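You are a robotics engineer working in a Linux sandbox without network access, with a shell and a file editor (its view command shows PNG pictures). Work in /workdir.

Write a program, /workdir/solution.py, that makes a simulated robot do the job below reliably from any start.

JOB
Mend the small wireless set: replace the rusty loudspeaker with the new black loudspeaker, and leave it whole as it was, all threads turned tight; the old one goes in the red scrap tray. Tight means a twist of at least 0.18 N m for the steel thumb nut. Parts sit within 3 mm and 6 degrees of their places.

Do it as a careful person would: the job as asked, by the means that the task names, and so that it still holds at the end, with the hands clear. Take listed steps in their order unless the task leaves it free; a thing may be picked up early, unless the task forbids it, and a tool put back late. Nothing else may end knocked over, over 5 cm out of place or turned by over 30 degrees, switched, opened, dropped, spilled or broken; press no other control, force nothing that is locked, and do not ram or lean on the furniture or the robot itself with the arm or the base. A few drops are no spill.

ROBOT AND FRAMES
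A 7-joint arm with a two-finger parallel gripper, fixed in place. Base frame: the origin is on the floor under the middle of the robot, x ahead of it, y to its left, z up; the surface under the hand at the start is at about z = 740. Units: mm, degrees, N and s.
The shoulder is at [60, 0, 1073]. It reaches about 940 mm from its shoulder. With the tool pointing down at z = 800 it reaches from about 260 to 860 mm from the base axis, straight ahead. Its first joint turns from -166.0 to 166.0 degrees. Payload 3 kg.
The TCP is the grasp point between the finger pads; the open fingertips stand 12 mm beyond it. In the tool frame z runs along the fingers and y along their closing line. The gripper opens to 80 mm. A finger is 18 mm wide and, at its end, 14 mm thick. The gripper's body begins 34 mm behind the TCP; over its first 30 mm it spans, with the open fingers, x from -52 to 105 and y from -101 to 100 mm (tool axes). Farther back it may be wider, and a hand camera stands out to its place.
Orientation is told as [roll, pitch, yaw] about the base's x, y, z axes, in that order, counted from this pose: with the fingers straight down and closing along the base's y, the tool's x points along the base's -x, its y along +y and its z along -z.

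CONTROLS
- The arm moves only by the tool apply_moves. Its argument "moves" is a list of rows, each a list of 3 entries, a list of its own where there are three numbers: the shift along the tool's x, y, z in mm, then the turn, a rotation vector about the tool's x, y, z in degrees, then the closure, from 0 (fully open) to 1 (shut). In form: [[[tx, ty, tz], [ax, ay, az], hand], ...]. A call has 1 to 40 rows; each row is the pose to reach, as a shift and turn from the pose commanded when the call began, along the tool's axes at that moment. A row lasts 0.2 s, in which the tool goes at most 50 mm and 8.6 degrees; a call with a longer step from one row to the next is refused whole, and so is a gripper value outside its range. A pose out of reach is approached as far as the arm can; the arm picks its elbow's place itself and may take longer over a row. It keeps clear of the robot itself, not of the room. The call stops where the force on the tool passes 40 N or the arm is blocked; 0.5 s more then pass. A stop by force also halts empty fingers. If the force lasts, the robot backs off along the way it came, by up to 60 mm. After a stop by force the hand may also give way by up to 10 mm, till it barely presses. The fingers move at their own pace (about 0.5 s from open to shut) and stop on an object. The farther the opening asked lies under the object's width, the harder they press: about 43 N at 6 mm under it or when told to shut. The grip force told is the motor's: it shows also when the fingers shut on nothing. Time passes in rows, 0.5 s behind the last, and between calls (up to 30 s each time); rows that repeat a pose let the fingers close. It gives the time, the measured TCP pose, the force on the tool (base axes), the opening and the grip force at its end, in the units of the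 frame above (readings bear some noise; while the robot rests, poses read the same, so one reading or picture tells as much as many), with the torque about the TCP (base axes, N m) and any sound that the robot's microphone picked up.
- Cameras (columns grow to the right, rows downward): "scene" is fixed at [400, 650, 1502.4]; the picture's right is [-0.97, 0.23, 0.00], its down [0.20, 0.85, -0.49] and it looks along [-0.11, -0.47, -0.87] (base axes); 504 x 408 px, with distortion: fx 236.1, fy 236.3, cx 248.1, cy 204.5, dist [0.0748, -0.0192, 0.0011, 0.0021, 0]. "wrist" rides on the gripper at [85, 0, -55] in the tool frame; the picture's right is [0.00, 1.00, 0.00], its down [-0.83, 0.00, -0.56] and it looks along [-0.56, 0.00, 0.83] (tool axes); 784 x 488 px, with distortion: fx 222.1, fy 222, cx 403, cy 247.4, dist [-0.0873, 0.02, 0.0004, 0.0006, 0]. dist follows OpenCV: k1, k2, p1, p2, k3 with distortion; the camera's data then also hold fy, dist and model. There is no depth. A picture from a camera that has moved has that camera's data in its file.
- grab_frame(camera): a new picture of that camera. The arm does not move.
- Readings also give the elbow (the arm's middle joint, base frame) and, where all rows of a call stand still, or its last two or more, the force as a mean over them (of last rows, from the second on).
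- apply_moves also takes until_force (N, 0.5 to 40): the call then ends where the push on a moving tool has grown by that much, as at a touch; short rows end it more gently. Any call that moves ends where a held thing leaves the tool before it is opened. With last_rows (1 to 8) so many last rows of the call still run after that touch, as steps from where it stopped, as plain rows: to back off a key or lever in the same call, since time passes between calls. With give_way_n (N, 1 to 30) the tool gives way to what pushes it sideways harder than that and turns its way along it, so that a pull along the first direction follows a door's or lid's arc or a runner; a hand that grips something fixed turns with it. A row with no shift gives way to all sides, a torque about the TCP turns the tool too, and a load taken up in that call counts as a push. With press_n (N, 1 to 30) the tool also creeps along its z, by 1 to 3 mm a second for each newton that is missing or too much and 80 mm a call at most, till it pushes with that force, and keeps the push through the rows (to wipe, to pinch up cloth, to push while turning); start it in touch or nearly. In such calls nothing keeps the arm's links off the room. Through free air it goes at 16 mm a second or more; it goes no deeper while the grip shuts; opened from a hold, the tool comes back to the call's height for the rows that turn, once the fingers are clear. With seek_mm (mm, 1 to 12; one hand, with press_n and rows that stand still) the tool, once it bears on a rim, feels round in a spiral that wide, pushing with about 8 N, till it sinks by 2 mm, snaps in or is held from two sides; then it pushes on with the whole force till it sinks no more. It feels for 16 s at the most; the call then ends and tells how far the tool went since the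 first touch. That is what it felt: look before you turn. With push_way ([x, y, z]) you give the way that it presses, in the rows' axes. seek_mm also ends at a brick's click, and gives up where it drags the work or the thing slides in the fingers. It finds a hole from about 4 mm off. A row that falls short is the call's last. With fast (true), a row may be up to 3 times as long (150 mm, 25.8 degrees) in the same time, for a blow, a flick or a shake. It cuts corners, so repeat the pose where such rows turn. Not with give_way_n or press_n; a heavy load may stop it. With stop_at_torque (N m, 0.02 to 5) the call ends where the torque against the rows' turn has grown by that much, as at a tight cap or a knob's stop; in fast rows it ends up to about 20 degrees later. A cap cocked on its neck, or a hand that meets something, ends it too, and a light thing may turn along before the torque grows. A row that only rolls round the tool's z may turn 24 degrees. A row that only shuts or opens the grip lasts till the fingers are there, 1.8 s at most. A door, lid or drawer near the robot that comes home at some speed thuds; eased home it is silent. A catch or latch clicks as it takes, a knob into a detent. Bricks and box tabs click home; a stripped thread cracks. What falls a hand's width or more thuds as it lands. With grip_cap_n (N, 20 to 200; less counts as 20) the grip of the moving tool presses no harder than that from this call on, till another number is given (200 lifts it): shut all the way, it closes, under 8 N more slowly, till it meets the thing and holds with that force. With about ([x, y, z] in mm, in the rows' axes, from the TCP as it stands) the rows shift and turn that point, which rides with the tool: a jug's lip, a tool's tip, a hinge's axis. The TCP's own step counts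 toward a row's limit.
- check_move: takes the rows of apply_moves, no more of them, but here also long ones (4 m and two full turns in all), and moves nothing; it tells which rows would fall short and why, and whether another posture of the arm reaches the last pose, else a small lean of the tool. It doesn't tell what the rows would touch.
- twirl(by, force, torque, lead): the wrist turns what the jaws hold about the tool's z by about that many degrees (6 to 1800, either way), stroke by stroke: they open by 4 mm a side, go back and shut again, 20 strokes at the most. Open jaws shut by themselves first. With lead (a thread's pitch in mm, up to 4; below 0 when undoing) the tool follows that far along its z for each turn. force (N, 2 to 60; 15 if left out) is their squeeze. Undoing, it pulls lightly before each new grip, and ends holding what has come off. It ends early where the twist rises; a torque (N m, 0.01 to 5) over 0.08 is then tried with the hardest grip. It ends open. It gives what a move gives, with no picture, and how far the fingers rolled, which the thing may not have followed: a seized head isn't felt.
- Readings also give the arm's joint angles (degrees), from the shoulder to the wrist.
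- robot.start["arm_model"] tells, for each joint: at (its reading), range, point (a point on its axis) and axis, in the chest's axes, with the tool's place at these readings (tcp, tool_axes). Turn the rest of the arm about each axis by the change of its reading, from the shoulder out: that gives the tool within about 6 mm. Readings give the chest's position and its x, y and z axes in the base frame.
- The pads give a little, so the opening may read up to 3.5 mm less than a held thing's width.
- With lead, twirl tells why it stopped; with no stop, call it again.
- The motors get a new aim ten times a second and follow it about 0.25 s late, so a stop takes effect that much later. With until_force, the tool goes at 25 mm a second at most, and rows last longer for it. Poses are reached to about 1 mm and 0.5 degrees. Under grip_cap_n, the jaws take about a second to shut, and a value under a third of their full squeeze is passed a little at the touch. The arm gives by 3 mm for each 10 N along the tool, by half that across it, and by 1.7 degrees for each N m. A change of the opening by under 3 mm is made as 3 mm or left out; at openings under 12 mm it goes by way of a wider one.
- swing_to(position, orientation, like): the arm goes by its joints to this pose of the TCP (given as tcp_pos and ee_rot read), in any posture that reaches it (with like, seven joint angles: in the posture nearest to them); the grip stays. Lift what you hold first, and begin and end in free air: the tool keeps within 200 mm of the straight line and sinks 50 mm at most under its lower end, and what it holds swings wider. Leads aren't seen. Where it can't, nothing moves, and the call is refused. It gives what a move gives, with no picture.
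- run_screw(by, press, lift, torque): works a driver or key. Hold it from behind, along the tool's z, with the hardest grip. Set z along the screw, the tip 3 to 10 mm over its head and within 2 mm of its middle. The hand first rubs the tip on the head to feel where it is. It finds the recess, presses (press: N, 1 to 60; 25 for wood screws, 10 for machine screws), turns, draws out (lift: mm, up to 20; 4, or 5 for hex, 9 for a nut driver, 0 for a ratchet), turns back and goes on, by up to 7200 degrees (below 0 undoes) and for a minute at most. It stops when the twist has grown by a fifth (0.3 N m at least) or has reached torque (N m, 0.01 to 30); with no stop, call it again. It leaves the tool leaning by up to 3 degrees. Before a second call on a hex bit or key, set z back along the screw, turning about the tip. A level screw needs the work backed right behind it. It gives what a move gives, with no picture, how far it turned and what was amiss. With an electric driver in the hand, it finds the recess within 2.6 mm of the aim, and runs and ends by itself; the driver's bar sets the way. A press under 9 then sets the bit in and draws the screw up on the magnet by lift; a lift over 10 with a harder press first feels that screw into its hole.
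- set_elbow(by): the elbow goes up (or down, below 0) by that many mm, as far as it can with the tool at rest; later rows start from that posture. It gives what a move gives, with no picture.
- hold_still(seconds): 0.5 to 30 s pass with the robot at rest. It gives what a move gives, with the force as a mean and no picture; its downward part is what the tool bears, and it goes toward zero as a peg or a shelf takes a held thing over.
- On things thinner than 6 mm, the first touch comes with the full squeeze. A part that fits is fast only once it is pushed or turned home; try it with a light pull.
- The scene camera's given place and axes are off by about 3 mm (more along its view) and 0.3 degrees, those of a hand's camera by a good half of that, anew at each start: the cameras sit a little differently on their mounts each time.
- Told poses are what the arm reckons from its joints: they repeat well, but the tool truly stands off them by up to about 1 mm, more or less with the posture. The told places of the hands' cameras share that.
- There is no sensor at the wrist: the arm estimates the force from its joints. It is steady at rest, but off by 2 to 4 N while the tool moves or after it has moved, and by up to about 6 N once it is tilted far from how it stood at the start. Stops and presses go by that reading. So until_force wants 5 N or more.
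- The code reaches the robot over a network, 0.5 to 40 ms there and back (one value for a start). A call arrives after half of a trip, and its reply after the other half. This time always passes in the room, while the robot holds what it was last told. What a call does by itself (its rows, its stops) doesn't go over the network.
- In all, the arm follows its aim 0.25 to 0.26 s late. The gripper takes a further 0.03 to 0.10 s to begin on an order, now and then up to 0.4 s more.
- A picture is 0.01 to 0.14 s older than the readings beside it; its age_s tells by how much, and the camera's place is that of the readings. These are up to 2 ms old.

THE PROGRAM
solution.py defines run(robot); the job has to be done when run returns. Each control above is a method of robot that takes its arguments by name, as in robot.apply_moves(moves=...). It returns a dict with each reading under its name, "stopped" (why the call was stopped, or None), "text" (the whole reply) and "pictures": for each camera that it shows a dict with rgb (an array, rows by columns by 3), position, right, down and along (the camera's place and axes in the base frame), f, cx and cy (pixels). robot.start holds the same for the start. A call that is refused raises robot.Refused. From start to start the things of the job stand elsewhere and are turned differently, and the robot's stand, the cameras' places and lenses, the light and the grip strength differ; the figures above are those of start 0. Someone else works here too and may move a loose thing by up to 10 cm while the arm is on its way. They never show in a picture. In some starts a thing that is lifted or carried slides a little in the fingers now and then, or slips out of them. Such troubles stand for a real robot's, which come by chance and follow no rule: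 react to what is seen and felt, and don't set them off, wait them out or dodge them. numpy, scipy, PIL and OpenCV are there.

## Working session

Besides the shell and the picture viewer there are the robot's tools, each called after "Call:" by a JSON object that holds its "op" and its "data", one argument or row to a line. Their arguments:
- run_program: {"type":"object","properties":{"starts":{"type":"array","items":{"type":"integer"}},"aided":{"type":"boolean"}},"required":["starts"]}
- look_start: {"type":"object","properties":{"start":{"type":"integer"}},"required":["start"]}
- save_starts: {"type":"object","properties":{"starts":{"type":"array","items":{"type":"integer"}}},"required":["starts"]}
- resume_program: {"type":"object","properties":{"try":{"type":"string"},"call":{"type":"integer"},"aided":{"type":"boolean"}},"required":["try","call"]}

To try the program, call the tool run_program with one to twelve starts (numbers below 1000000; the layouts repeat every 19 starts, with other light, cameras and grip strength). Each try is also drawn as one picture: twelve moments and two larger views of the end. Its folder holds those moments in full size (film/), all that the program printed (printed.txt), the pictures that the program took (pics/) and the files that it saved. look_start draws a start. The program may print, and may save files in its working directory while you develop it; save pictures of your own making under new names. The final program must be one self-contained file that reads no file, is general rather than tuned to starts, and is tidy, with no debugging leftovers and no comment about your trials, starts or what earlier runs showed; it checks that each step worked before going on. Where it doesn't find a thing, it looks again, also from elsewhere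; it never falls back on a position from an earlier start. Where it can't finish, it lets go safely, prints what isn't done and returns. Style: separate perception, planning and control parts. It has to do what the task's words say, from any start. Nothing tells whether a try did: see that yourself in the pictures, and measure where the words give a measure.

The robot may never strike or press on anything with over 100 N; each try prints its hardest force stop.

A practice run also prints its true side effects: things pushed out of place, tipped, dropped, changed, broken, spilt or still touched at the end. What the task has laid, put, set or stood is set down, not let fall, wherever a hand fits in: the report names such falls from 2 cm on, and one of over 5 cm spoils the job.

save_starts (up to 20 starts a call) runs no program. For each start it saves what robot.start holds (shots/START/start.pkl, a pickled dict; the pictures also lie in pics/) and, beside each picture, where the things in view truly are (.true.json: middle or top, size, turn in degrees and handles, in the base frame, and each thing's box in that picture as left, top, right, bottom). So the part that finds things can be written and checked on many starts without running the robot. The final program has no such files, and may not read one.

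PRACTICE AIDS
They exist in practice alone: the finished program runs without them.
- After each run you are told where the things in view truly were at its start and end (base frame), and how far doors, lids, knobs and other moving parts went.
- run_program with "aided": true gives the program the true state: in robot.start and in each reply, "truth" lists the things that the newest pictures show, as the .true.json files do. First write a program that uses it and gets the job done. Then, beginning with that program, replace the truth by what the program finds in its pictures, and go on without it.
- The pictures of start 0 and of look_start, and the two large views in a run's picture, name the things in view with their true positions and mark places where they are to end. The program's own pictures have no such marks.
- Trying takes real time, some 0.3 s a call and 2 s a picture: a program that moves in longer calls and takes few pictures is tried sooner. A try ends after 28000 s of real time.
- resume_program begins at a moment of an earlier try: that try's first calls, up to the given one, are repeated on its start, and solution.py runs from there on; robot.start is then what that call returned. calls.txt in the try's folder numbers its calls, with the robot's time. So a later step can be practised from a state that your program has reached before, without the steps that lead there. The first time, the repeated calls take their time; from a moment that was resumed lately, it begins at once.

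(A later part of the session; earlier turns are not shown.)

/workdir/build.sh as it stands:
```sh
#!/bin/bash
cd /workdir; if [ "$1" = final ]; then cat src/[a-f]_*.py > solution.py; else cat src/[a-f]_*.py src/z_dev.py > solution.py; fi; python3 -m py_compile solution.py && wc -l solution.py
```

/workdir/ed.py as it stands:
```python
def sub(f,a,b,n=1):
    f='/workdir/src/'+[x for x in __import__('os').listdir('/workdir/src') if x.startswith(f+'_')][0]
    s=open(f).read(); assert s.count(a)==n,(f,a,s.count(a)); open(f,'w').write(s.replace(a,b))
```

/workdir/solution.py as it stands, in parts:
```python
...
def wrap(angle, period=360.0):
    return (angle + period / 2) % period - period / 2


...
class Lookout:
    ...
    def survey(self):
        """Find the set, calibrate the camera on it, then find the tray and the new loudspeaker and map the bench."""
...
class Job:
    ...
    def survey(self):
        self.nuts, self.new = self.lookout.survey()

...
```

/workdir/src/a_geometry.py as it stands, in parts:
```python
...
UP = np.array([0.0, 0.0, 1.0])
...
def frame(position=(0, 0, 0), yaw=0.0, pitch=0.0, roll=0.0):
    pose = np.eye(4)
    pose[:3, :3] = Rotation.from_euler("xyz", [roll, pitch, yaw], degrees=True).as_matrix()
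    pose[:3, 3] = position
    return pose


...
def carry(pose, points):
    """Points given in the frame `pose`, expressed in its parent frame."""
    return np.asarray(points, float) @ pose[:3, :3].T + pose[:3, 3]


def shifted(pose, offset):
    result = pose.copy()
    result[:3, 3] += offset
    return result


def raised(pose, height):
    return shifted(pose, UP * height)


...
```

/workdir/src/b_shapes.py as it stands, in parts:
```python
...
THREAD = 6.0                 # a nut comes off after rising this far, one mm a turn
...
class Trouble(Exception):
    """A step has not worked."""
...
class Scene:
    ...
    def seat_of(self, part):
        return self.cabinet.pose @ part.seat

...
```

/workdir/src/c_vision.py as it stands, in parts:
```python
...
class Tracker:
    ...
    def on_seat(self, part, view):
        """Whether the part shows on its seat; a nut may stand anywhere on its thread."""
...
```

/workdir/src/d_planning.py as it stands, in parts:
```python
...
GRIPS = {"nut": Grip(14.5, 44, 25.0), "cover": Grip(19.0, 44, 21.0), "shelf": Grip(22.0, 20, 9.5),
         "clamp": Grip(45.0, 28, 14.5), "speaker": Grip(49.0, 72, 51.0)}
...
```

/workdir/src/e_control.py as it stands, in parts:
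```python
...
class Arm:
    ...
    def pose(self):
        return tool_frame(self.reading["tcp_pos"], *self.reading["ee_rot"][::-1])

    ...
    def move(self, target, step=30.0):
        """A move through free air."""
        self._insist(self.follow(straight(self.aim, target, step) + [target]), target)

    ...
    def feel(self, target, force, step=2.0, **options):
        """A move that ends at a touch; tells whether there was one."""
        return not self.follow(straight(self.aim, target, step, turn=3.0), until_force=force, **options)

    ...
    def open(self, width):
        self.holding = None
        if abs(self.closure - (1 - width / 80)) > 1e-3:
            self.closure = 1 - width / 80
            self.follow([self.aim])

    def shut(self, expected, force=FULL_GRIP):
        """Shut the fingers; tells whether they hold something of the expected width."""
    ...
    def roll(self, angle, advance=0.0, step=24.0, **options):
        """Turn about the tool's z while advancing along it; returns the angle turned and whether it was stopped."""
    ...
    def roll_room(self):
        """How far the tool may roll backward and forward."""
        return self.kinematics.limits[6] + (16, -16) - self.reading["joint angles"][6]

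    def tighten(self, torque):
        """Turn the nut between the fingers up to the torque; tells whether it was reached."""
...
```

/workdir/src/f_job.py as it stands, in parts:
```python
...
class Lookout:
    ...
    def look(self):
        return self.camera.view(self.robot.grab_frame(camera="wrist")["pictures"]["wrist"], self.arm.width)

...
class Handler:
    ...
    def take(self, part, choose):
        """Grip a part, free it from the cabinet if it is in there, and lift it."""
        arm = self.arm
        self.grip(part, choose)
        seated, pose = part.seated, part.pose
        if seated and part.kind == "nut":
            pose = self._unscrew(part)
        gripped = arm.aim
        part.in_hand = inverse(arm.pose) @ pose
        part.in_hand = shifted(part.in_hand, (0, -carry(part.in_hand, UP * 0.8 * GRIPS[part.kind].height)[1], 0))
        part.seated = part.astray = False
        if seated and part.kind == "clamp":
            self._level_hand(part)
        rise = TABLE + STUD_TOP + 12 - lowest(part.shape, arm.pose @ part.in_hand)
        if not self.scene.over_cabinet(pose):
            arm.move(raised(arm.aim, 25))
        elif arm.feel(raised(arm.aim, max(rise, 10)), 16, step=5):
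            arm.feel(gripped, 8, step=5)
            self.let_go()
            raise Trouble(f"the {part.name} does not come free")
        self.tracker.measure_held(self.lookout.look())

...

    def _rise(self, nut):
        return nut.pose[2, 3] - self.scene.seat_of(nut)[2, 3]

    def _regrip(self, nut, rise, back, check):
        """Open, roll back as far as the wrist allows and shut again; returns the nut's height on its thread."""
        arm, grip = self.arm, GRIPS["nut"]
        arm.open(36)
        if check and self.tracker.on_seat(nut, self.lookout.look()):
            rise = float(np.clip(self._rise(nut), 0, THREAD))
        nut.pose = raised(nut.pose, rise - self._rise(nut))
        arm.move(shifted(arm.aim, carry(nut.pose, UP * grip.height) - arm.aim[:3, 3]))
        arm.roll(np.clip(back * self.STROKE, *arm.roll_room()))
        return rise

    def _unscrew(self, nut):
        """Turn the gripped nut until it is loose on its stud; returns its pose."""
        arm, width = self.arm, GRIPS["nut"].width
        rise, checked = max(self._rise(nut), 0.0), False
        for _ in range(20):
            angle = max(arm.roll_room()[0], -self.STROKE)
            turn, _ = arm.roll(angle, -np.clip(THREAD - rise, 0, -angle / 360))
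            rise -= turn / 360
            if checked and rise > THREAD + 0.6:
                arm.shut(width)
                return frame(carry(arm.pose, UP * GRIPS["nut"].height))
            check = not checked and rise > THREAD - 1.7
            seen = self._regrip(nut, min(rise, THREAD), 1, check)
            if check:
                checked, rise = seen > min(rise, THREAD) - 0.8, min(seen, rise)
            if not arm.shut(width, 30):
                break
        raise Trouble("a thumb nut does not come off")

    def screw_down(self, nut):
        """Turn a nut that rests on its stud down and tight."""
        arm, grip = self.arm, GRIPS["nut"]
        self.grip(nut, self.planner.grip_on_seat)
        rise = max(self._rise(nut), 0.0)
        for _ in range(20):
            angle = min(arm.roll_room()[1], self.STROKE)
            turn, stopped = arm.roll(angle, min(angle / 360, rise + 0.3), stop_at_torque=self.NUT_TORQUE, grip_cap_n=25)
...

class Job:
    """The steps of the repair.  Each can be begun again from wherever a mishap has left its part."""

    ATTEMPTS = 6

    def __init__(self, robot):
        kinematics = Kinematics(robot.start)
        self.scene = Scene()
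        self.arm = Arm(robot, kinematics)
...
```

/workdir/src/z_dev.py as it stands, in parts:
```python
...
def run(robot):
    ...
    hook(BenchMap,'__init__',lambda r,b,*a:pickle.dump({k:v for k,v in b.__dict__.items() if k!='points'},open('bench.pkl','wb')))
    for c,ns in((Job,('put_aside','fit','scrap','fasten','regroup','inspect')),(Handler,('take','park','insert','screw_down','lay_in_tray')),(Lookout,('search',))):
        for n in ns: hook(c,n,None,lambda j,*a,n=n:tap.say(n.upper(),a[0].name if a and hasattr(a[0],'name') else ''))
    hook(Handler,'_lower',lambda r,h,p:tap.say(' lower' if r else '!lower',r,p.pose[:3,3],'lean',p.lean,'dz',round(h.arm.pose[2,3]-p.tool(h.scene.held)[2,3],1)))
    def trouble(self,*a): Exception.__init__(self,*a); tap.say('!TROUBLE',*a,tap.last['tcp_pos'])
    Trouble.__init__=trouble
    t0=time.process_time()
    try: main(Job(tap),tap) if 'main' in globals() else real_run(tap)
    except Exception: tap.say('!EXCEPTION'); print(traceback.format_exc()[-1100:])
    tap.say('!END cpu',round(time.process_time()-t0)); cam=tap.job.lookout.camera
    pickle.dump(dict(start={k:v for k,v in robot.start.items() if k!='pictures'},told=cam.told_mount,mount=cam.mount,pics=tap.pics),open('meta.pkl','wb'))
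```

```bash
cd /workdir && tail -14 runs/023_start0/calls.log | cut -c1-255 | sed 's/\[//g; s/\]//g; s/, /,/g'; for s in 7 3; do sed -n '/LAY_IN/,$p' runs/023_start$s/calls.log | cut -c1-175 | sed 's/\[//g; s/\]//g; s/, /,/g'| head -12; done
```

```text
227 grab_ 0 {} t362.9 729.7,283.7,881.9 13.6,24.1,-47.6 F-0.2,1.1,2.9 T-0.35,-0.24,0.07 w27.8 J17,44,1,84,33,54,48 
   #   cab True 0.92/5 710.47 219.22 77.48 err-1.4  0.8  0.  dy
   #  seat clamp True 0.88/1 -0.09  0.34  0.8   0.    0.    0.   err-1.3  0.5  0.8 dyaw0.0 tilt0.0/0
228 apply 16 {'until_force': 9} t366.8 729.1,283.4,811.7 13.6,24.1,-47.5 F1.4,2.5,2.7 T-0.5,0.1,0.12 w27.8 J16,51,2,83,35,49,45 
229 apply 6 {'until_force': 9} t368.5 729.4,283.3,802.0 13.6,24.1,-47.6 F-0.2,0.2,3.2 T-0.25,-0.15,-0.13 w27.8 J16,52,2,82,35,49,44 
230 apply 1 {'grip_cap_n': 200} t369.4 729.2,282.7,803.4 13.2,24.1,-47.1 F-2.2,-1.5,5.4 T-0.36,0.13,-0.04 w15.7 J16,52,2,82,34,50,44 
231 apply 3 {} t370.5 731.1,284.1,823.6 0.0,23.8,-47.4 F0.3,3.3,0.9 T-0.12,-0.04,0.19 w13.9 J19,57,-2,66,25,69,54 
232 apply 22 {'until_force': 16} t375.4 730.9,284.5,920.1 0.0,23.8,-47.4 F-0.1,1.4,1.3 T-0.25,-0.1,0.06 w13.9 J19,49,-2,66,24,77,57 
233 grab_ 0 {} t375.4 730.9,284.5,920.1 0.0,23.8,-47.4 F-0.1,1.4,1.3 T-0.25,-0.1,0.06 w13.9 J19,49,-2,66,24,77,57 
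   #  held clamp 0.77/12 -13.32  -0.93  50.48 d -0.1  1.5 -0.1 -0.1  0.5  0.  w 13.9 err-1.3 -0.1  0.2 dyaw0.0 tilt0.7/1
   # PARK 
234 apply 19 {} t379.2 328.3,368.7,913.0 0.3,24.2,-6.0 F-0.5,1.6,0.4 T-0.17,0.03,0.01 w0.0 J35,7,13,135,22,55,38 stopped in row 16: the held thing left the tool; the commanded pose is now the measured on
   # !TROUBLE the part has left the fingers 328.3,368.7,913.0
   # !EXCEPTION
   # LAY_IN_TRAY 
256 apply 23 {} t434.8 586.6,642.4,949.7 -0.8,17.4,-136.8 F1.9,-0.4,-5.0 T0.01,0.03,0.17 w51.2 J36,55,26,61,-28,52,-161 
257 apply 6 {} t436.5 572.2,658.0,893.0 -0.8,18.2,-128.3 F1.4,-0.4,-1.3 T0.06,0.22,0.22 w51.2 J36,60,27,61,-30,46,-168 
258 grab_ 0 {} t436.5 572.2,658.0,893.0 -0.8,18.2,-128.3 F1.4,-0.4,-1.3 T0.06,0.22,0.22 w51.2 J36,60,27,61,-30,46,-168 
   #  held old loudspeaker 0.67/12 -4.81  0.53 50.39 d -0.1  0.  -0.8  1.3  0.8  0.5 w 51.2 err 1.  -0.4 -0.8 dyaw1.3 tilt13.2/15
   #  loose scrap tray True 0.91/5 575.89 663.77 740.   err-0.1  0.8  0.2 dyaw0.3 tilt0.0/0
259 apply 18 {'until_force': 8} t441.2 570.9,656.0,815.3 -0.8,19.6,-128.8 F-1.1,-0.4,-3.9 T-0.1,-0.24,0.08 w51.2 J37,67,25,61,-32,38,-166 
260 apply 10 {'until_force': 5} t443.6 571.0,656.4,807.3 -1.2,19.9,-128.9 F-0.3,0.8,-3.7 T-0.14,-0.08,0.04 w51.0 J37,68,25,60,-32,37,-166 stopped in ro
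   #  lower True 570.42 656.44 744.   lean 15 dz -1.1
261 apply 9 {'until_force': 15,'grip_cap_n': 20} t446.2 570.8,656.4,795.3 -0.6,20.0,-128.2 F-0.3,1.3,-2.6 T-0.26,-0.1,0.2 w51.0 J37,69,24,60,-33,36,-16
262 apply 1 {} t447.1 570.9,656.4,795.4 -0.6,20.0,-128.2 F0.5,1.0,-1.4 T-0.19,-0.05,0.19 w72.0 J37,69,24,60,-33,36,-166 
263 apply 5 {} t448.6 570.7,656.2,874.7 -0.6,20.0,-128.2 F-2.5,0.0,-0.3 T-0.16,-0.3,-0.07 w72.0 J35,61,27,64,-31,41,-166 
   # LAY_IN_TRAY 
245 apply 22 {} t395.6 536.2,600.9,935.0 0.5,2.9,171.7 F0.0,0.5,-3.9 T-0.09,-0.14,0.1 w51.2 J35,52,28,65,-26,68,-108 
246 apply 11 {} t398.4 501.3,655.5,877.8 0.5,3.1,-139.1 F1.0,0.5,-2.5 T0.01,0.12,0.17 w51.2 J38,62,33,57,-34,66,-152 
247 grab_ 0 {} t398.4 501.3,655.5,877.8 0.5,3.1,-139.1 F1.0,0.5,-2.5 T0.01,0.12,0.17 w51.2 J38,62,33,57,-34,66,-152 
   #  held old loudspeaker 0.63/12 -3.18 -0.97 48.71 d -0.  -0.  -0.2  0.2 -0.1 -0.5 w 51.2 err-0.4 -0.9 -0.  dyaw-0.2 tilt0.3/0
   #  loose scrap tray True 0.81/5 506.37 662.18 740.   err 1.4 -0.8  0.2 dyaw0.5 tilt0.0/0
248 apply 18 {'until_force': 8} t403.1 500.1,655.7,800.4 0.5,3.1,-138.6 F3.0,1.2,-2.5 T-0.06,0.18,0.19 w51.2 J40,69,31,55,-35,60,-152 
249 apply 10 {'until_force': 5} t405.6 500.7,655.9,792.8 0.7,3.3,-138.6 F2.1,1.6,-1.8 T-0.09,0.15,0.13 w51.2 J40,70,31,55,-35,60,-152 stopped in row 10
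   #  lower True 499.98 654.98 744.   lean 0 dz -0.0
250 apply 1 {} t406.5 500.7,655.9,792.9 0.7,3.3,-138.6 F1.9,1.4,0.2 T-0.03,0.09,0.12 w72.2 J40,70,31,55,-35,60,-152 
251 apply 5 {} t408.0 500.5,655.1,872.6 0.6,3.3,-138.6 F1.0,-0.9,-0.3 T0.21,0.08,-0.02 w72.2 J38,62,33,58,-33,65,-152 
252 grab_ 0 {} t408.0 500.5,655.1,872.6 0.6,3.3,-138.6 F1.0,-0.9,-0.3 T0.21,0.08,-0.02 w72.2 J38,62,33,58,-33,65,-152 
```

```bash
cd /workdir && for f in runs/02[23]_start*/steps.log; do echo $f $(grep "calib" $f | tail -1 | cut -c16-); grep "seat thumb" $f | sed 's/.*thumb nut//; s/\] err\[/ | /; s/\[//' | awk '{printf "%s:%s:%s  ", substr($1,1,1), substr($2,1,4), $5}'; echo; done
```

```text
runs/022_start0/steps.log lib 0.92 [-0.38 1.71 -0.09 -0.15 0.23 0.05] [712.03 218.92 836.06]
T:0.82:1.23  T:0.80:0.58  T:0.83:4.58  T:0.80:0.96  T:0.85:0.15  T:0.84:4.56  
runs/022_start14/steps.log lib 0.96 [ 0.49 -0.44 5.2 0.11 0.08 0. ] [ 661.28 -213.22 836.7 ]
T:0.86:1.08  T:0.62:0.99  T:0.86:4.21  T:0.90:1.26  T:0.87:1.11  T:0.84:4.05  
runs/022_start7/steps.log lib 0.91 [ 0.2 -0.43 1.78 0.14 -0.06 -0.18] [776.88 294.21 835.57]
T:0.84:-0.  T:0.88:0.1  T:0.79:3.97  T:0.86:0.62  T:0.64:-0.23  T:0.80:4.18  
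runs/023_start0/steps.log lib 0.92 [-0.05 1.6 0.18 -0.15 0.12 0.06] [712.03 218.94 835.63]
T:0.84:0.64  T:0.77:0.12  T:0.84:4.8  T:0.78:0.52  T:0.87:-0.15  T:0.84:5.15  
runs/023_start14/steps.log lib 0.97 [ 0.56 -0.41 5.01 0.03 0.02 0.05] [ 661.25 -213.3 837. ]
T:0.88:1.44  T:0.56:1.38  T:0.84:4.63  
runs/023_start3/steps.log lib 0.88 [ 0.02 2.12 2.73 -0.11 0.09 0. ] [612.42 417.61 836.03]
T:0.78:1.98  T:0.82:0.17  T:0.77:4.96  T:0.81:1.48  T:0.60:0.87  T:0.80:4.96  
runs/023_start7/steps.log lib 0.91 [ 0.23 -0.57 1.87 0.13 -0.06 -0.19] [776.88 294.23 835.39]
T:0.81:0.6  T:0.84:-0.21  T:0.80:4.88  T:0.84:0.56  T:0.66:-0.18  T:0.82:4.01  
```

```bash
cd /workdir && cat > e3.py <<'EOF'
from ed import sub
s=open('src/f_job.py').read()
a=s.index('    def _rise(self, nut):'); b=s.index('class Job:')
s=s[:a]+'''    def _rise(self, nut):
        return nut.pose[2, 3] - self.scene.seat_of(nut)[2, 3]

    def _stroke(self, nut, way, **options):
        """Turn the gripped nut as far as the wrist goes, following its thread; returns the turns made and whether it stopped."""
        angle = float(np.clip(way * self.STROKE, *self.arm.roll_room()))
        rise = self._rise(nut)
        turn, stopped = self.arm.roll(angle, rise - np.clip(rise - angle / 360, 0, THREAD), **options)
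        nut.pose = raised(nut.pose, np.clip(rise - turn / 360, 0, THREAD) - rise)
        return abs(turn) / 360, stopped

    def _wind_back(self, nut, way):
        """Open the fingers and roll them back round the nut for the next stroke."""
        arm = self.arm
        arm.open(36)
        arm.move(shifted(arm.aim, carry(nut.pose, UP * GRIPS["nut"].height) - arm.aim[:3, 3]))
        arm.roll(float(np.clip(-way * self.STROKE, *arm.roll_room())))

    def _unscrew(self, nut):
        """Turn the gripped nut until a light pull lifts it; returns its pose then."""
        arm, grip = self.arm, GRIPS["nut"]
        nut.pose = raised(nut.pose, -self._rise(nut))
        for turns, pull in ((THREAD + 0.6, 6), (2, 6), (3, 7), (3, 8)):
            turns -= self._stroke(nut, -1)[0]
            while turns > 0:
                self._wind_back(nut, -1)
                if not arm.shut(grip.width, 30):
                    raise Trouble("a thumb nut is not between the fingers")
                turns -= self._stroke(nut, -1)[0]
            arm.shut(grip.width)
            gripped = arm.aim
            if not arm.feel(raised(gripped, 12), pull, step=1.5):
                return frame(carry(arm.pose, UP * grip.height))
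            arm.move(gripped)
        raise Trouble("a thumb nut does not come off")

    def screw_down(self, nut):
        """Turn a nut that rests on its stud down and tight."""
        arm, grip = self.arm, GRIPS["nut"]
        self.grip(nut, self.planner.grip_on_seat)
        for _ in range(14):
            _, stopped = self._stroke(nut, 1, stop_at_torque=self.NUT_TORQUE, grip_cap_n=25)
            self._wind_back(nut, 1)
            if stopped and arm.tighten(self.NUT_TORQUE):
                arm.open(grip.opening)
                arm.move(raised(arm.aim, 40))
                if self.tracker.on_seat(nut, self.lookout.look()) and self._rise(nut) < THREAD / 2:
                    return
                break
            if not arm.shut(grip.width, 25):
                break
        raise Trouble("a thumb nut is not tight")


'''+s[b:]
open('src/f_job.py','w').write(s)
sub('f','''        elif arm.feel(raised(arm.aim, max(rise, 10)), 16, step=5):
            arm.feel(gripped, 8, step=5)
''','''        elif arm.feel(raised(arm.aim, max(rise, 10)), 14, step=5):
            arm.move(gripped)
''')
EOF
python3 e3.py; ./build.sh; for f in runs/02[23]_start*/calls.log; do grep -h "'until_force': 16" $f | sed 's/.* F\[/F[/; s/T\[.*w/w/; s/J.*//' | tr -d '\n'; echo; done
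```

```text
2144 solution.py
F[-0.6, 2.5, 0.0] w24.9 F[-1.5, 0.6, 0.1] w24.4 F[-0.8, 1.1, -0.3] w20.9 F[-0.3, 0.6, -0.5] w9.6 F[-1.0, 3.0, 1.7] w14.2 F[-1.1, 0.7, 0.4] w13.9 F[-1.4, 2.6, -2.5] w51.0 
F[1.7, -1.9, -2.8] w24.6 F[0.7, -1.3, -2.1] w24.6 F[0.1, -0.8, -3.8] w21.0 F[-0.5, -1.7, -3.1] w9.6 F[-0.9, -1.5, -1.3] w14.0 F[-2.1, -1.2, -1.7] w14.0 F[-0.1, -0.2, -5.6] w51.0 
F[-1.7, 3.2, -2.3] w25.0 F[0.3, 0.4, -3.7] w24.5 F[-0.5, 1.6, -2.0] w21.0 F[-0.3, 1.5, -5.9] w9.5 F[1.3, 0.6, -2.2] w13.8 F[0.8, 0.7, -2.4] w13.8 F[1.6, -0.6, -7.2] w51.0 
F[-1.6, 0.7, 1.0] w24.9 F[-2.5, 0.6, -0.3] w24.4 F[-1.2, 0.0, 0.6] w20.9 F[-0.4, 0.9, -2.5] w9.6 F[-1.2, 3.0, 1.9] w13.9 F[-0.1, 1.4, 1.3] w13.9 
F[1.6, 5.1, -8.1] was asked; the commanded pos
F[2.4, 0.9, -0.8] w25.0 F[1.5, 1.1, -0.5] w24.4 F[1.8, -0.5, -2.8] w21.1 F[0.5, -1.5, -2.1] w9.6 F[1.1, -0.8, -0.2] w13.8 F[3.7, -1.3, -0.9] w14.0 F[1.0, 0.3, -2.5] w51.2 
F[0.0, 0.1, -1.8] w25.0 F[-0.1, 0.1, -3.1] w24.5 F[-1.3, -0.1, -4.2] w20.8 F[1.8, 0.2, -6.3] w9.5 F[0.8, 1.1, -1.9] w13.8 F[-0.5, 0.5, -2.4] w13.8 F[-0.7, 0.4, -5.2] w51.2 
```

```bash
cd /workdir && python3 - <<'EOF'
from ed import sub
sub('f',"for turns, pull in ((THREAD + 0.6, 6), (2, 6), (3, 7), (3, 8)):","for turns, squeeze, pull in ((THREAD + 0.6, 30, 6), (2, 60, 6), (4, 60, 7), (3, 60, 8)):")
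sub('f','''                if not arm.shut(grip.width, 30):''','''                if not arm.shut(grip.width, squeeze):''')
sub('z',"print(traceback.format_exc()[-1100:])","print(traceback.format_exc()[-500:])")
EOF
./build.sh
```

```text
2144 solution.py
```

Call:
{"op": "run_program", "data": {
  "starts": [14,7,0,3],
  "aided": true
}}

```text
start 14: the program ran to its end; ended at 1029 s after 639 calls; force stops 0; side effects: none; picture: runs/024_start14/film.png
truly, at the start (base frame, mm): midget radio cabinet middle [654.0, -214.0, 798.0], turned -81.0 degrees; new black loudspeaker middle [707.0, 63.0, 764.0], turned -76.0 degrees; midget back cover middle [661.0, -213.0, 848.0], turned -81.0 degrees; steel thumb nut middle [649.0, -142.0, 848.0], turned -81.0 degrees; steel thumb nut middle [672.0, -284.0, 848.0], turned -81.0 degrees; red scrap tray top [926.0, 112.0, 744.0], turned 90.0 degrees
truly, at the end (base frame, mm): midget radio cabinet middle [651.0, -216.0, 798.0], turned -81.0 degrees; midget back cover middle [658.0, -216.0, 848.0], turned -81.0 degrees; steel thumb nut middle [647.0, -144.0, 848.0], turned -54.0 degrees; steel thumb nut middle [670.0, -286.0, 848.0], turned -52.0 degrees; rusty loudspeaker middle [923.0, 111.0, 768.0], turned -50.0 degrees; red scrap tray top [926.0, 112.0, 744.0], turned 90.0 degrees; radio leaflet middle [1047.0, -221.0, 873.0], turned -90.0 degrees
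[170 t287 p22] !slid back cover 0.99/20 [ 0.53 -0.54 17.58] d [ 0.   0.   0.7 -0.1 -0.1  4.1] w 20.8 err[0.3 0.3 0.4] dyaw-0.2 til
[234 t383 p38] !TROUBLE the part has left the fingers [676.8, -279.4, 822.8]
[285 t472 p52] !reach again new loudspeaker [707.  62. 740.]
[405 t629 p79] !TROUBLE the part has left the fingers [562.1, 410.0, 874.0]
[552 t858 p100] !probes thumb nut 3
The set is mended.
[639 t1029 p107] !END cpu 55

start 7: the program ran to its end; ended at 1101 s after 677 calls; force stops 0; side effects: none; picture: runs/024_start7/film.png
truly, at the start (base frame, mm): midget radio cabinet middle [771.0, 291.0, 798.0], turned -62.0 degrees; new black loudspeaker middle [405.0, 506.0, 764.0], turned -86.0 degrees; midget back cover middle [777.0, 295.0, 848.0], turned -62.0 degrees; steel thumb nut middle [743.0, 358.0, 848.0], turned -62.0 degrees; steel thumb nut middle [811.0, 231.0, 848.0], turned -62.0 degrees; red scrap tray top [576.0, 663.0, 744.0], turned 135.0 degrees
truly, at the end (base frame, mm): midget radio cabinet middle [773.0, 290.0, 798.0], turned -61.0 degrees; midget back cover middle [780.0, 294.0, 848.0], turned -61.0 degrees; steel thumb nut middle [745.0, 357.0, 848.0], turned 24.0 degrees; steel thumb nut middle [814.0, 231.0, 848.0], turned 132.0 degrees; rusty loudspeaker middle [571.0, 659.0, 768.0], turned 110.0 degrees; red scrap tray top [576.0, 663.0, 744.0], turned 135.0 degrees; radio leaflet middle [923.0, 542.0, 873.0], turned -38.0 degrees; silver valve screen middle [985.0, 26.0, 771.0], turned -45.0 degrees; silver valve screen middle [1039.0, 80.0, 771.0], turned -45.0 degrees
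[264 t451 p48] !reach again new loudspeaker [405. 505. 740.]
[340 t541 p60] !probes clamp 5
[386 t595 p67] !probes clamp 4
[554 t897 p88] !TROUBLE a thumb nut is not tight [742.7, 356.7, 854.1]
The set is mended.
[677 t1101 p104] !END cpu 50

start 0: the program ran to its end; ended at 1149 s after 656 calls; force stops 0; side effects: none; picture: runs/024_start0/film.png
truly, at the start (base frame, mm): midget radio cabinet middle [706.0, 221.0, 798.0], turned -103.0 degrees; new black loudspeaker middle [451.0, 429.0, 764.0], turned -24.0 degrees; midget back cover middle [713.0, 219.0, 848.0], turned -103.0 degrees; steel thumb nut middle [729.0, 289.0, 848.0], turned -103.0 degrees; steel thumb nut middle [698.0, 149.0, 848.0], turned -103.0 degrees; red scrap tray top [576.0, 593.0, 744.0], turned 135.0 degrees; red scrap tray middle [576.0, 593.0, 754.0], turned -45.0 degrees; folded blue t-shirt middle [343.0, 779.0, 769.0], turned -44.0 degrees; folded blue t-shirt middle [346.0, 786.0, 749.0], turned -46.0 degrees
truly, at the end (base frame, mm): midget radio cabinet middle [703.0, 220.0, 798.0], turned -103.0 degrees; midget back cover middle [709.0, 218.0, 848.0], turned -103.0 degrees; steel thumb nut middle [726.0, 289.0, 848.0], turned -150.0 degrees; steel thumb nut middle [694.0, 148.0, 848.0], turned -97.0 degrees; rusty loudspeaker middle [575.0, 592.0, 768.0], turned 64.0 degrees; red scrap tray top [576.0, 593.0, 744.0], turned 135.0 degrees; radio leaflet middle [941.0, 381.0, 873.0], turned -43.0 degrees; silver valve screen middle [985.0, -45.0, 771.0], turned -45.0 degrees; silver valve screen middle [1039.0, 9.0, 771.0], turned -45.0 degrees; red scrap tray middle [576.0, 593.0, 754.0], turned -45.0 degrees
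[267 t441 p48] !reach again new loudspeaker [449. 429. 740.]
[426 t640 p83] !probes thumb nut 2
[613 t1063 p95] !TROUBLE a thumb nut is not tight [723.5, 288.9, 854.8]
The set is mended.
[656 t1149 p102] !END cpu 51

start 3: the program ran to its end; ended at 924 s after 577 calls; force stops 1, the hardest at 40 N; side effects: none; picture: runs/024_start3/film.png
truly, at the start (base frame, mm): midget radio cabinet middle [607.0, 414.0, 798.0], turned -52.0 degrees; new black loudspeaker middle [331.0, 467.0, 764.0], turned 104.0 degrees; midget back cover middle [613.0, 419.0, 848.0], turned -52.0 degrees; steel thumb nut middle [568.0, 475.0, 848.0], turned -52.0 degrees; steel thumb nut middle [658.0, 363.0, 848.0], turned -52.0 degrees; red scrap tray top [505.0, 663.0, 744.0], turned 135.0 degrees
truly, at the end (base frame, mm): midget radio cabinet middle [604.0, 411.0, 798.0], turned -52.0 degrees; midget back cover middle [610.0, 416.0, 848.0], turned -52.0 degrees; steel thumb nut middle [566.0, 472.0, 848.0], turned -30.0 degrees; steel thumb nut middle [655.0, 359.0, 848.0], turned -36.0 degrees; rusty loudspeaker middle [498.0, 656.0, 768.0], turned 130.0 degrees; red scrap tray top [505.0, 663.0, 744.0], turned 135.0 degrees; radio leaflet middle [860.0, 548.0, 873.0], turned -47.0 degrees; red scrap tray middle [505.0, 663.0, 754.0], turned -45.0 degrees
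[267 t444 p48] !reach again new loudspeaker [331. 465. 740.]
[508 t801 p92] !probes thumb nut 2
The set is mended.
[577 t924 p99] !END cpu 52
```

```bash
cd /workdir; cp -r src old/src_024; cat > lg.sh <<'EOF'
#!/bin/bash
# lg.sh run_dir from to : calls between the numbers
awk -v a=$2 -v b=$3 '/^[0-9]/{n=$1} n>=a && n<=b' runs/$1/calls.log | sed "s/\[//g; s/\]//g; s/, /,/g; s/'//g; s/until_force: /uf/; s/grip_cap_n: /cap/; s/stop_at_torque: /sat/; s/ {}//; s/stopped in //; s/: the force on the tool changed.*/ TOUCH/; s/  */ /g" | cut -c1-${4:-190}
EOF
chmod +x lg.sh; ./lg.sh 024_start7 500 556 175 | grep -v "apply [12] t" ; grep -n "40 N\|passed\|blocked" runs/024_start3/calls.log | cut -c1-250
```

```text
500 apply 12 {sat0.3,cap25} t750.1 743.1,357.2,858.3 0.0,0.1,-66.0 F0.3,0.3,2.1 T-0.15,-0.07,-0.01 w25.2 J40,58,-21,63,20,62,85 
503 apply 12 t754.8 743.5,356.6,858.4 0.1,0.2,-147.2 F-0.4,1.1,-0.7 T-0.16,-0.23,0.06 w36.2 J13,59,25,63,-24,62,-175 
504 apply 1 {cap25} t756.0 743.1,357.4,857.4 0.1,0.2,-147.6 F-0.6,0.3,-0.3 T0.0,-0.08,0.18 w25.0 J13,59,24,63,-24,62,-175 
505 apply 12 {sat0.3,cap25} t759.3 743.0,357.0,856.8 -0.2,-0.2,-65.6 F-1.3,0.4,-0.2 T-0.05,-0.31,0.24 w24.8 J40,58,-20,63,19,62,86 
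508 apply 12 t763.9 743.3,356.4,856.7 0.1,-0.1,-147.0 F0.7,-0.7,-1.0 T0.07,0.11,0.09 w35.8 J12,59,25,63,-24,63,-175 
509 apply 1 {cap25} t765.0 742.8,357.2,856.8 0.1,0.0,-147.4 F0.8,1.4,-0.5 T0.06,0.15,0.11 w25.0 J12,59,25,63,-24,63,-175 
510 apply 12 {sat0.3,cap25} t768.7 743.1,357.0,855.9 0.0,-0.1,-65.4 F-0.3,1.7,-1.8 T-0.27,-0.06,0.21 w24.8 J40,58,-21,63,20,62,85 
513 apply 12 t773.5 743.1,357.1,856.8 0.3,0.1,-147.5 F-1.2,-1.1,-1.6 T0.01,-0.23,0.07 w35.8 J13,59,24,63,-24,62,-175 
514 apply 1 {cap25} t775.6 742.7,357.0,855.8 0.3,0.1,-147.6 F-1.3,-0.4,-0.9 T-0.06,-0.29,0.12 w25.0 J13,59,24,63,-24,62,-175 
515 apply 12 {sat0.3,cap25} t780.1 742.6,357.6,854.9 -0.1,0.2,-65.9 F-0.7,1.5,0.9 T-0.01,-0.02,0.24 w24.8 J40,58,-20,63,20,62,85 
518 apply 12 t785.7 742.9,356.7,854.5 0.0,0.1,-147.0 F0.2,1.9,-2.2 T-0.29,-0.06,0.12 w35.8 J12,59,25,63,-24,63,-175 
519 apply 1 {cap25} t786.8 742.7,357.2,854.6 0.0,0.1,-147.4 F-0.7,1.6,-2.7 T-0.23,0.0,0.14 w25.0 J12,59,25,63,-24,62,-175 
520 apply 12 {sat0.3,cap25} t788.9 742.7,356.3,854.4 0.1,-0.1,69.3 F-0.7,1.4,-1.6 T-0.31,-0.09,0.29 w25.0 J27,56,1,64,-1,60,-41 row 7: the torque grew by the amount asked; the
523 apply 7 t792.7 743.2,357.5,854.0 -0.1,0.0,-138.5 F-1.0,-0.4,-2.8 T-0.13,-0.19,0.25 w36.0 J12,60,27,62,-26,63,-183 
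524 twirl 0 {by: 200,force: 30,torque: 0.3,lead: 1} t804.0 743.2,357.0,854.1 0.1,0.0,21.1 F0.3,1.3,-3.9 T-0.08,0.13,0.06 w39.0 J28,56,0,64,0,60,6 
 # tighten False None 200.0
525 apply 1 {cap25} t805.3 743.2,357.0,854.1 0.1,0.0,21.1 F0.2,1.2,-3.8 T0.03,0.12,0.01 w25.0 J28,56,0,64,0,60,6 
526 apply 5 {sat0.3,cap25} t806.3 743.3,357.0,854.1 0.0,-0.1,-0.1 F-1.4,1.7,-0.8 T-0.19,-0.31,0.22 w25.2 J30,56,-3,64,3,60,26 row 3: the torque grew by the amount asked; the c
529 apply 10 t810.7 743.0,356.7,854.6 0.1,0.2,-140.4 F0.1,0.3,-0.7 T-0.13,0.0,0.19 w36.2 J9,61,32,63,-31,64,-179 
530 twirl 0 {by: 200,force: 30,torque: 0.3,lead: 1} t819.6 744.2,356.9,854.4 0.0,-0.2,19.4 F-1.0,-0.1,-0.2 T-0.05,-0.12,0.1 w39.0 J27,56,0,63,0,60,8 
 # tighten False None 200.0
531 apply 1 {cap25} t820.8 744.2,357.0,854.4 0.0,-0.2,19.4 F-0.8,-0.4,-0.1 T0.06,-0.05,0.04 w25.0 J27,56,0,63,0,60,8 
532 apply 4 {sat0.3,cap25} t821.7 744.5,356.8,854.3 -0.1,-0.3,4.8 F-0.1,0.6,-1.3 T-0.26,-0.09,0.25 w25.0 J29,56,-2,63,2,60,22 row 2: the torque grew by the amount asked; the c
535 apply 9 t825.9 743.5,356.7,854.8 0.2,0.4,-139.7 F-0.9,1.2,0.5 T-0.35,-0.17,0.17 w36.0 J8,61,32,63,-32,64,-180 
536 twirl 0 {by: 200,force: 30,torque: 0.3,lead: 1} t835.5 742.7,356.7,854.5 0.0,-0.1,19.9 F1.0,1.1,-1.7 T-0.14,0.01,0.21 w39.0 J27,56,1,64,-1,60,8 
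 # tighten False None 200.0
537 apply 1 {cap25} t836.9 742.7,356.7,854.5 0.0,-0.1,19.9 F1.0,0.9,-1.6 T-0.13,0.06,0.1 w25.0 J27,56,1,64,-1,60,8 
538 apply 4 {sat0.3,cap25} t838.1 742.8,357.1,854.6 -0.1,-0.2,-26.5 F-0.5,0.1,-2.9 T0.06,-0.19,0.23 w25.0 J32,56,-6,64,6,60,52 row 3: the torque grew by the amount asked; the 
541 apply 11 t842.5 743.2,356.9,854.4 0.3,0.2,-141.7 F-1.1,0.5,-1.3 T-0.17,-0.17,0.2 w36.0 J8,61,32,63,-32,64,-178 
542 twirl 0 {by: 200,force: 30,torque: 0.3,lead: 1} t852.7 742.5,356.8,854.2 -0.3,-0.1,18.1 F-1.3,-0.4,-3.4 T-0.03,-0.16,0.15 w39.0 J27,56,1,64,-1,60,10 
 # tighten False None 200.0
543 apply 1 {cap25} t854.0 742.5,356.7,854.2 -0.3,-0.1,18.1 F-1.4,-0.4,-3.5 T0.03,-0.13,0.19 w25.0 J27,56,1,64,-1,60,10 
544 apply 4 {sat0.3,cap25} t855.0 742.8,356.9,854.2 -0.1,-0.1,1.7 F1.9,1.5,-1.2 T-0.07,-0.01,0.2 w25.2 J28,56,-2,64,1,60,25 row 3: the torque grew by the amount asked; the com
547 apply 10 t859.2 743.7,356.7,854.8 0.0,0.2,-139.3 F1.2,0.4,-2.1 T-0.16,0.13,0.21 w36.0 J8,61,33,62,-32,64,-180 
548 twirl 0 {by: 200,force: 30,torque: 0.3,lead: 1} t887.5 743.4,356.6,854.2 0.1,0.3,73.3 F-0.9,1.1,-0.6 T-0.27,-0.14,0.25 w38.8 J22,57,10,63,-10,61,-42 
 # tighten False None 200.0
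549 apply 1 {cap25} t888.7 743.4,356.6,854.2 0.1,0.3,73.3 F-0.1,1.6,-0.6 T-0.24,-0.09,0.23 w24.8 J22,57,10,63,-10,61,-42 
550 apply 7 {sat0.3,cap25} t891.0 743.7,356.1,854.9 0.0,-0.1,-71.4 F3.6,1.7,0.1 T-0.21,0.08,0.24 w25.2 J36,57,-13,63,13,61,94 
553 apply 12 t895.9 743.0,356.3,854.6 0.3,0.0,-144.1 F0.4,0.3,-2.1 T-0.1,-0.05,0.16 w36.2 J8,61,32,63,-32,64,-175 
554 apply 1 {cap25} t897.0 742.7,356.7,854.1 0.3,-0.1,-144.6 F0.9,-0.2,-1.9 T-0.05,0.05,0.24 w24.8 J9,61,32,63,-32,64,-175 
 # !TROUBLE a thumb nut is not tight 742.7,356.7,854.1
 # REGROUP thumb nut
556 apply 15 {uf20} t901.5 743.5,356.7,916.8 0.3,0.0,-144.6 F0.1,1.7,-4.6 T-0.31,-0.05,-0.06 w32.8 J8,57,34,62,-30,70,-176 
 # SEARCH thumb nut
104:90 apply 10 {'until_force': 5} t156.5 [519.4, 179.6, 755.2] [0.0, 0.0, 166.3] F[1.7, 1.0, 0.7] T[-0.16, 0.12, 0.1] w24.8 J[3, 30, 15, 135, -25, 17, -127] stopped in row 7: the force on the tool passed its limit at 40 N (the readings are from af
```

```bash
cd /workdir && mkdir -p tests && cat > tests/torque.py <<'EOF'

def main(job,tap):
    job.survey(); arm=job.arm; nut=job.nuts[0]; h=job.handler
    h.grip(nut,job.planner.grip_on_seat)
    def yaw():
        job.lookout.look(); T=[t for t in tap.truth if 'thumb nut' in t['name'] and 'goal' not in t['name']]
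        return min(T,key=lambda t:np.linalg.norm(nut.pose[:2,3]-t['centre'][:2]))['yaw'] if T else None
    def curve(name,step,n,limit=9):
        out=[]; y0=yaw(); t0=arm.reading['wrist_torque'][2]; a=0
        for k in range(n):
            arm.roll(step); a+=step; t=arm.reading['wrist_torque'][2]
            out.append(f"{a:g}:{t:.2f}"+(f"({wrap(y0-yaw()):.0f})" if k%3==2 else ''))
            if t>limit: break
        print(name,'grip',arm.reading['finger_force'],'t0',t0,' '.join(out),arm.reading.get('sound',''))
    curve('undo',-2,15)
    arm.roll(-60); print('free-',arm.reading['wrist_torque'][2]); arm.roll(30); print('free+',arm.reading['wrist_torque'][2]); arm.roll(30); base=arm.reading['wrist_torque'][2]; print('free+',base)
    curve('tight',3,30,base+0.45)
    arm.open(36); print('open',arm.reading['wrist_torque'][2]); arm.shut(25)
    curve('undo',-2,18)
EOF
cat > test.sh <<'EOF'
#!/bin/bash
cd /workdir; ./build.sh; cat tests/$1.py >> solution.py; python3 -m py_compile solution.py
EOF
chmod +x test.sh; ./test.sh torque; ./lg.sh 024_start3 86 93 330; grep -h "tighten" runs/024*/steps.log | cut -c1-150 | grep True
```

```text
2144 solution.py
86 grab_ 0 t147.4 567.8,473.5,882.9 -0.1,-0.1,-131.9 F1.6,0.1,-0.8 T0.03,0.25,0.01 w24.8 J16,43,34,91,-28,54,-170 
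 # held thumb nut 0.71/12 1.44 -0.5 14.6 d 0.6 1.4 -0.1 -0.1 0.2 0. w 24.8 err-0.3 -1.7 0.6 dyaw0.0 tilt0.3/0
 # PARK 
87 apply 16 t152.1 518.9,179.7,798.7 0.0,0.0,166.3 F1.1,0.7,1.6 T-0.07,0.09,0.07 w24.8 J-2,23,21,137,-22,22,-129 
88 grab_ 0 t152.1 518.9,179.7,798.7 0.0,0.0,166.3 F1.1,0.7,1.6 T-0.07,0.09,0.07 w24.8 J-2,23,21,137,-22,22,-129 
 # held thumb nut 0.70/12 1.76 -0.45 14.57 d 0.2 0.2 0. 0.3 -0.2 -0. w 24.8 err-0.6 -1. 0.5 dyaw0.0 tilt0.2/0
89 apply 10 {uf8} t154.8 519.3,179.7,761.4 0.0,0.0,166.2 F1.0,-0.4,0.6 T0.12,0.0,0.01 w24.8 J2,29,15,135,-24,18,-127 
90 apply 10 {uf5} t156.5 519.4,179.6,755.2 0.0,0.0,166.3 F1.7,1.0,0.7 T-0.16,0.12,0.1 w24.8 J3,30,15,135,-25,17,-127 row 7: the force on the tool passed its limit at 40 N (the readings are from af
 # lower True 520. 180. 740. lean -0.0 dz 0.6
91 apply 1 t157.4 519.3,179.6,755.0 0.0,0.0,166.3 F1.8,1.4,0.5 T-0.18,0.22,0.01 w43.8 J3,30,15,135,-25,17,-127 
92 apply 5 t158.9 519.0,178.9,835.0 0.0,0.0,166.3 F1.8,-1.0,1.8 T0.19,0.26,-0.01 w43.8 J-5,18,24,138,-16,26,-134 
93 grab_ 0 t158.9 519.0,178.9,835.0 0.0,0.0,166.3 F1.8,-1.0,1.8 T0.19,0.26,-0.01 w43.8 J-5,18,24,138,-16,26,-134 
 # loose thumb nut True 0.86/5 519.59 178.72 740. err-0.4 -1.3 0.5 dyaw0.0 tilt0.0/0
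 # PUT_ASIDE thumb nut
 # TAKE thumb nut
[501 t797 p86]  tighten True the twist at the wrist rose to the torque asked for 2.0
[644 t1136 p98]  tighten True the twist at the wrist rose to the torque asked for 2.0
[517 t821 p94]  tighten True the twist at the wrist rose to the torque asked for 2.0
[627 t1016 p103]  tighten True the twist at the wrist rose to the torque asked for 43.0
[479 t770 p86]  tighten True the twist at the wrist rose to the torque asked for 12.0
[565 t910 p95]  tighten True the twist at the wrist rose to the torque asked for 32.0
[578 t943 p91]  tighten True the twist at the wrist rose to the torque asked for 11.0
[665 t1087 p100]  tighten True the twist at the wrist rose to the torque asked for 30.0
```

Call:
{"op": "run_program", "data": {
  "starts": [7,14],
  "aided": true
}}

```text
start 7: the program ran to its end; ended at 102 s after 106 calls; force stops 0; side effects: mr nut0 is still touched; picture: runs/025_start7/film.png
truly, at the start (base frame, mm): midget radio cabinet middle [771.0, 291.0, 798.0], turned -62.0 degrees; new black loudspeaker middle [405.0, 506.0, 764.0], turned -86.0 degrees; midget back cover middle [777.0, 295.0, 848.0], turned -62.0 degrees; steel thumb nut middle [743.0, 358.0, 848.0], turned -62.0 degrees; steel thumb nut middle [811.0, 231.0, 848.0], turned -62.0 degrees; red scrap tray top [576.0, 663.0, 744.0], turned 135.0 degrees
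truly, at the end (base frame, mm): midget radio cabinet middle [771.0, 291.0, 798.0], turned -62.0 degrees; new black loudspeaker middle [405.0, 506.0, 764.0], turned -86.0 degrees; midget back cover middle [777.0, 295.0, 848.0], turned -62.0 degrees; steel thumb nut middle [743.0, 358.0, 848.0], turned -40.0 degrees; red scrap tray top [576.0, 663.0, 744.0], turned 135.0 degrees; radio leaflet middle [923.0, 542.0, 873.0], turned -38.0 degrees; red scrap tray middle [576.0, 663.0, 754.0], turned -45.0 degrees
undo grip 42.9 t0 0.29 -2:0.15 -4:0.25 -6:0.27(-6) -8:0.36 -10:0.23 -12:0.13(-12) -14:0.16 -16:0.21 -18:0.10(-18) -20:0.12 -22:0.07 -24:0.05(-24) -26:0.07 -28:0.04 -30:0.06(-30) 
free- 0.18
free+ 0.14
free+ 0.18
tight grip 43.1 t0 0.18 3:0.32 6:0.30 9:0.28(9) 12:0.17 15:0.18 18:0.23(18) 21:0.21 24:0.03 27:0.17(27) 30:0.21 33:0.39 36:0.39(35) 39:0.49 42:0.64 
open 0.3
undo grip 43.1 t0 0.34 -2:0.23 -4:0.12 -6:-0.01(-1) -8:-0.08 -10:-0.03 -12:0.05(-7) -14:0.08 -16:0.02 -18:0.23(-13) -20:0.12 -22:0.22 -24:0.20(-19) -26:0.18 -28:0.17 -30:0.21(-25) -32:0.22 -34:0.22 -36:0.21(-31) 
[106 t102 p28] !END cpu 20

start 14: the program ran to its end; ended at 102 s after 109 calls; force stops 0; side effects: mr nut0 is still touched; picture: runs/025_start14/film.png
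truly, at the start (base frame, mm): midget radio cabinet middle [654.0, -214.0, 798.0], turned -81.0 degrees; new black loudspeaker middle [707.0, 63.0, 764.0], turned -76.0 degrees; midget back cover middle [661.0, -213.0, 848.0], turned -81.0 degrees; steel thumb nut middle [649.0, -142.0, 848.0], turned -81.0 degrees; steel thumb nut middle [672.0, -284.0, 848.0], turned -81.0 degrees; red scrap tray top [926.0, 112.0, 744.0], turned 90.0 degrees
truly, at the end (base frame, mm): midget radio cabinet middle [654.0, -214.0, 798.0], turned -81.0 degrees; new black loudspeaker middle [707.0, 63.0, 764.0], turned -76.0 degrees; midget back cover middle [661.0, -213.0, 848.0], turned -81.0 degrees; steel thumb nut middle [649.0, -142.0, 848.0], turned -56.0 degrees; steel thumb nut middle [672.0, -284.0, 848.0], turned -81.0 degrees; red scrap tray top [926.0, 112.0, 744.0], turned 90.0 degrees; red scrap tray middle [926.0, 112.0, 754.0], turned -90.0 degrees; radio leaflet middle [1047.0, -221.0, 873.0], turned -90.0 degrees
undo grip 44.8 t0 0.03 -2:-0.09 -4:0.02 -6:0.09(-6) -8:0.07 -10:0.04 -12:0.12(-13) -14:0.10 -16:-0.04 -18:-0.02(-19) -20:0.06 -22:0.04 -24:0.04(-25) -26:0.05 -28:0.02 -30:-0.02(-31) 
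free- -0.03
free+ 0.09
free+ -0.04
tight grip 43.5 t0 -0.04 3:0.13 6:0.14 9:0.09(9) 12:0.11 15:-0.11 18:0.01(18) 21:0.08 24:-0.06 27:-0.02(26) 30:0.09 33:0.14 36:0.11(31) 39:0.27 42:0.36 45:0.23(38) 48:0.43 
open 0.09
undo grip 45.4 t0 0.28 -2:-0.29 -4:-0.31 -6:-0.04(-4) -8:-0.13 -10:-0.11 -12:0.03(-10) -14:-0.01 -16:0.06 -18:0.06(-16) -20:-0.19 -22:-0.07 -24:-0.05(-22) -26:-0.02 -28:-0.11 -30:-0.12(-28) -32:-0.09 -34:-0.04 -36:-0.05(-34) 
[109 t102 p29] !END cpu 20
```

```bash
cd /workdir && cat > tests/torque.py <<'EOF'

def main(job,tap):
    job.survey(); arm=job.arm; h=job.handler
    for nut in job.nuts:
        h.grip(nut,job.planner.grip_on_seat)
        def yaw():
            job.lookout.look(); T=[t for t in tap.truth if 'thumb nut' in t['name'] and 'goal' not in t['name']]
            return min(T,key=lambda t:np.linalg.norm(nut.pose[:2,3]-t['centre'][:2]))['yaw']
        y0=yaw(); out=[]
        def go(name,angle,**o):
            t0=arm.reading['wrist_torque'][2]; a,s=arm.roll(angle,**o); r=arm.reading
            snd=[l for l in r['text'].split('\n') if 'crack' in l or 'sound' in l]
            out.append(f"{name}:{a:.0f}{'S' if s else ''} dT{r['wrist_torque'][2]-t0:.2f} nut{wrap(y0-yaw()):.0f}{snd or ''}")
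        def back(f): arm.open(36); arm.roll(max(arm.roll_room()[0],-250)); arm.shut(25,f)
        arm.roll(-100); back(20); go('cap20',200)
        back(200); F=arm.reading['finger_force']; go('full.4',90,step=6,stop_at_torque=0.4)
        arm.open(36); arm.shut(25); go('again',90,step=6,stop_at_torque=0.4)
        back(200); go('slip',60,step=6)
        arm.open(36); arm.shut(25); go('fast',120)
        print(F,' | '.join(out)); arm.open(44); arm.move(raised(arm.aim,60))
EOF
./test.sh torque
```

```text
2144 solution.py
```

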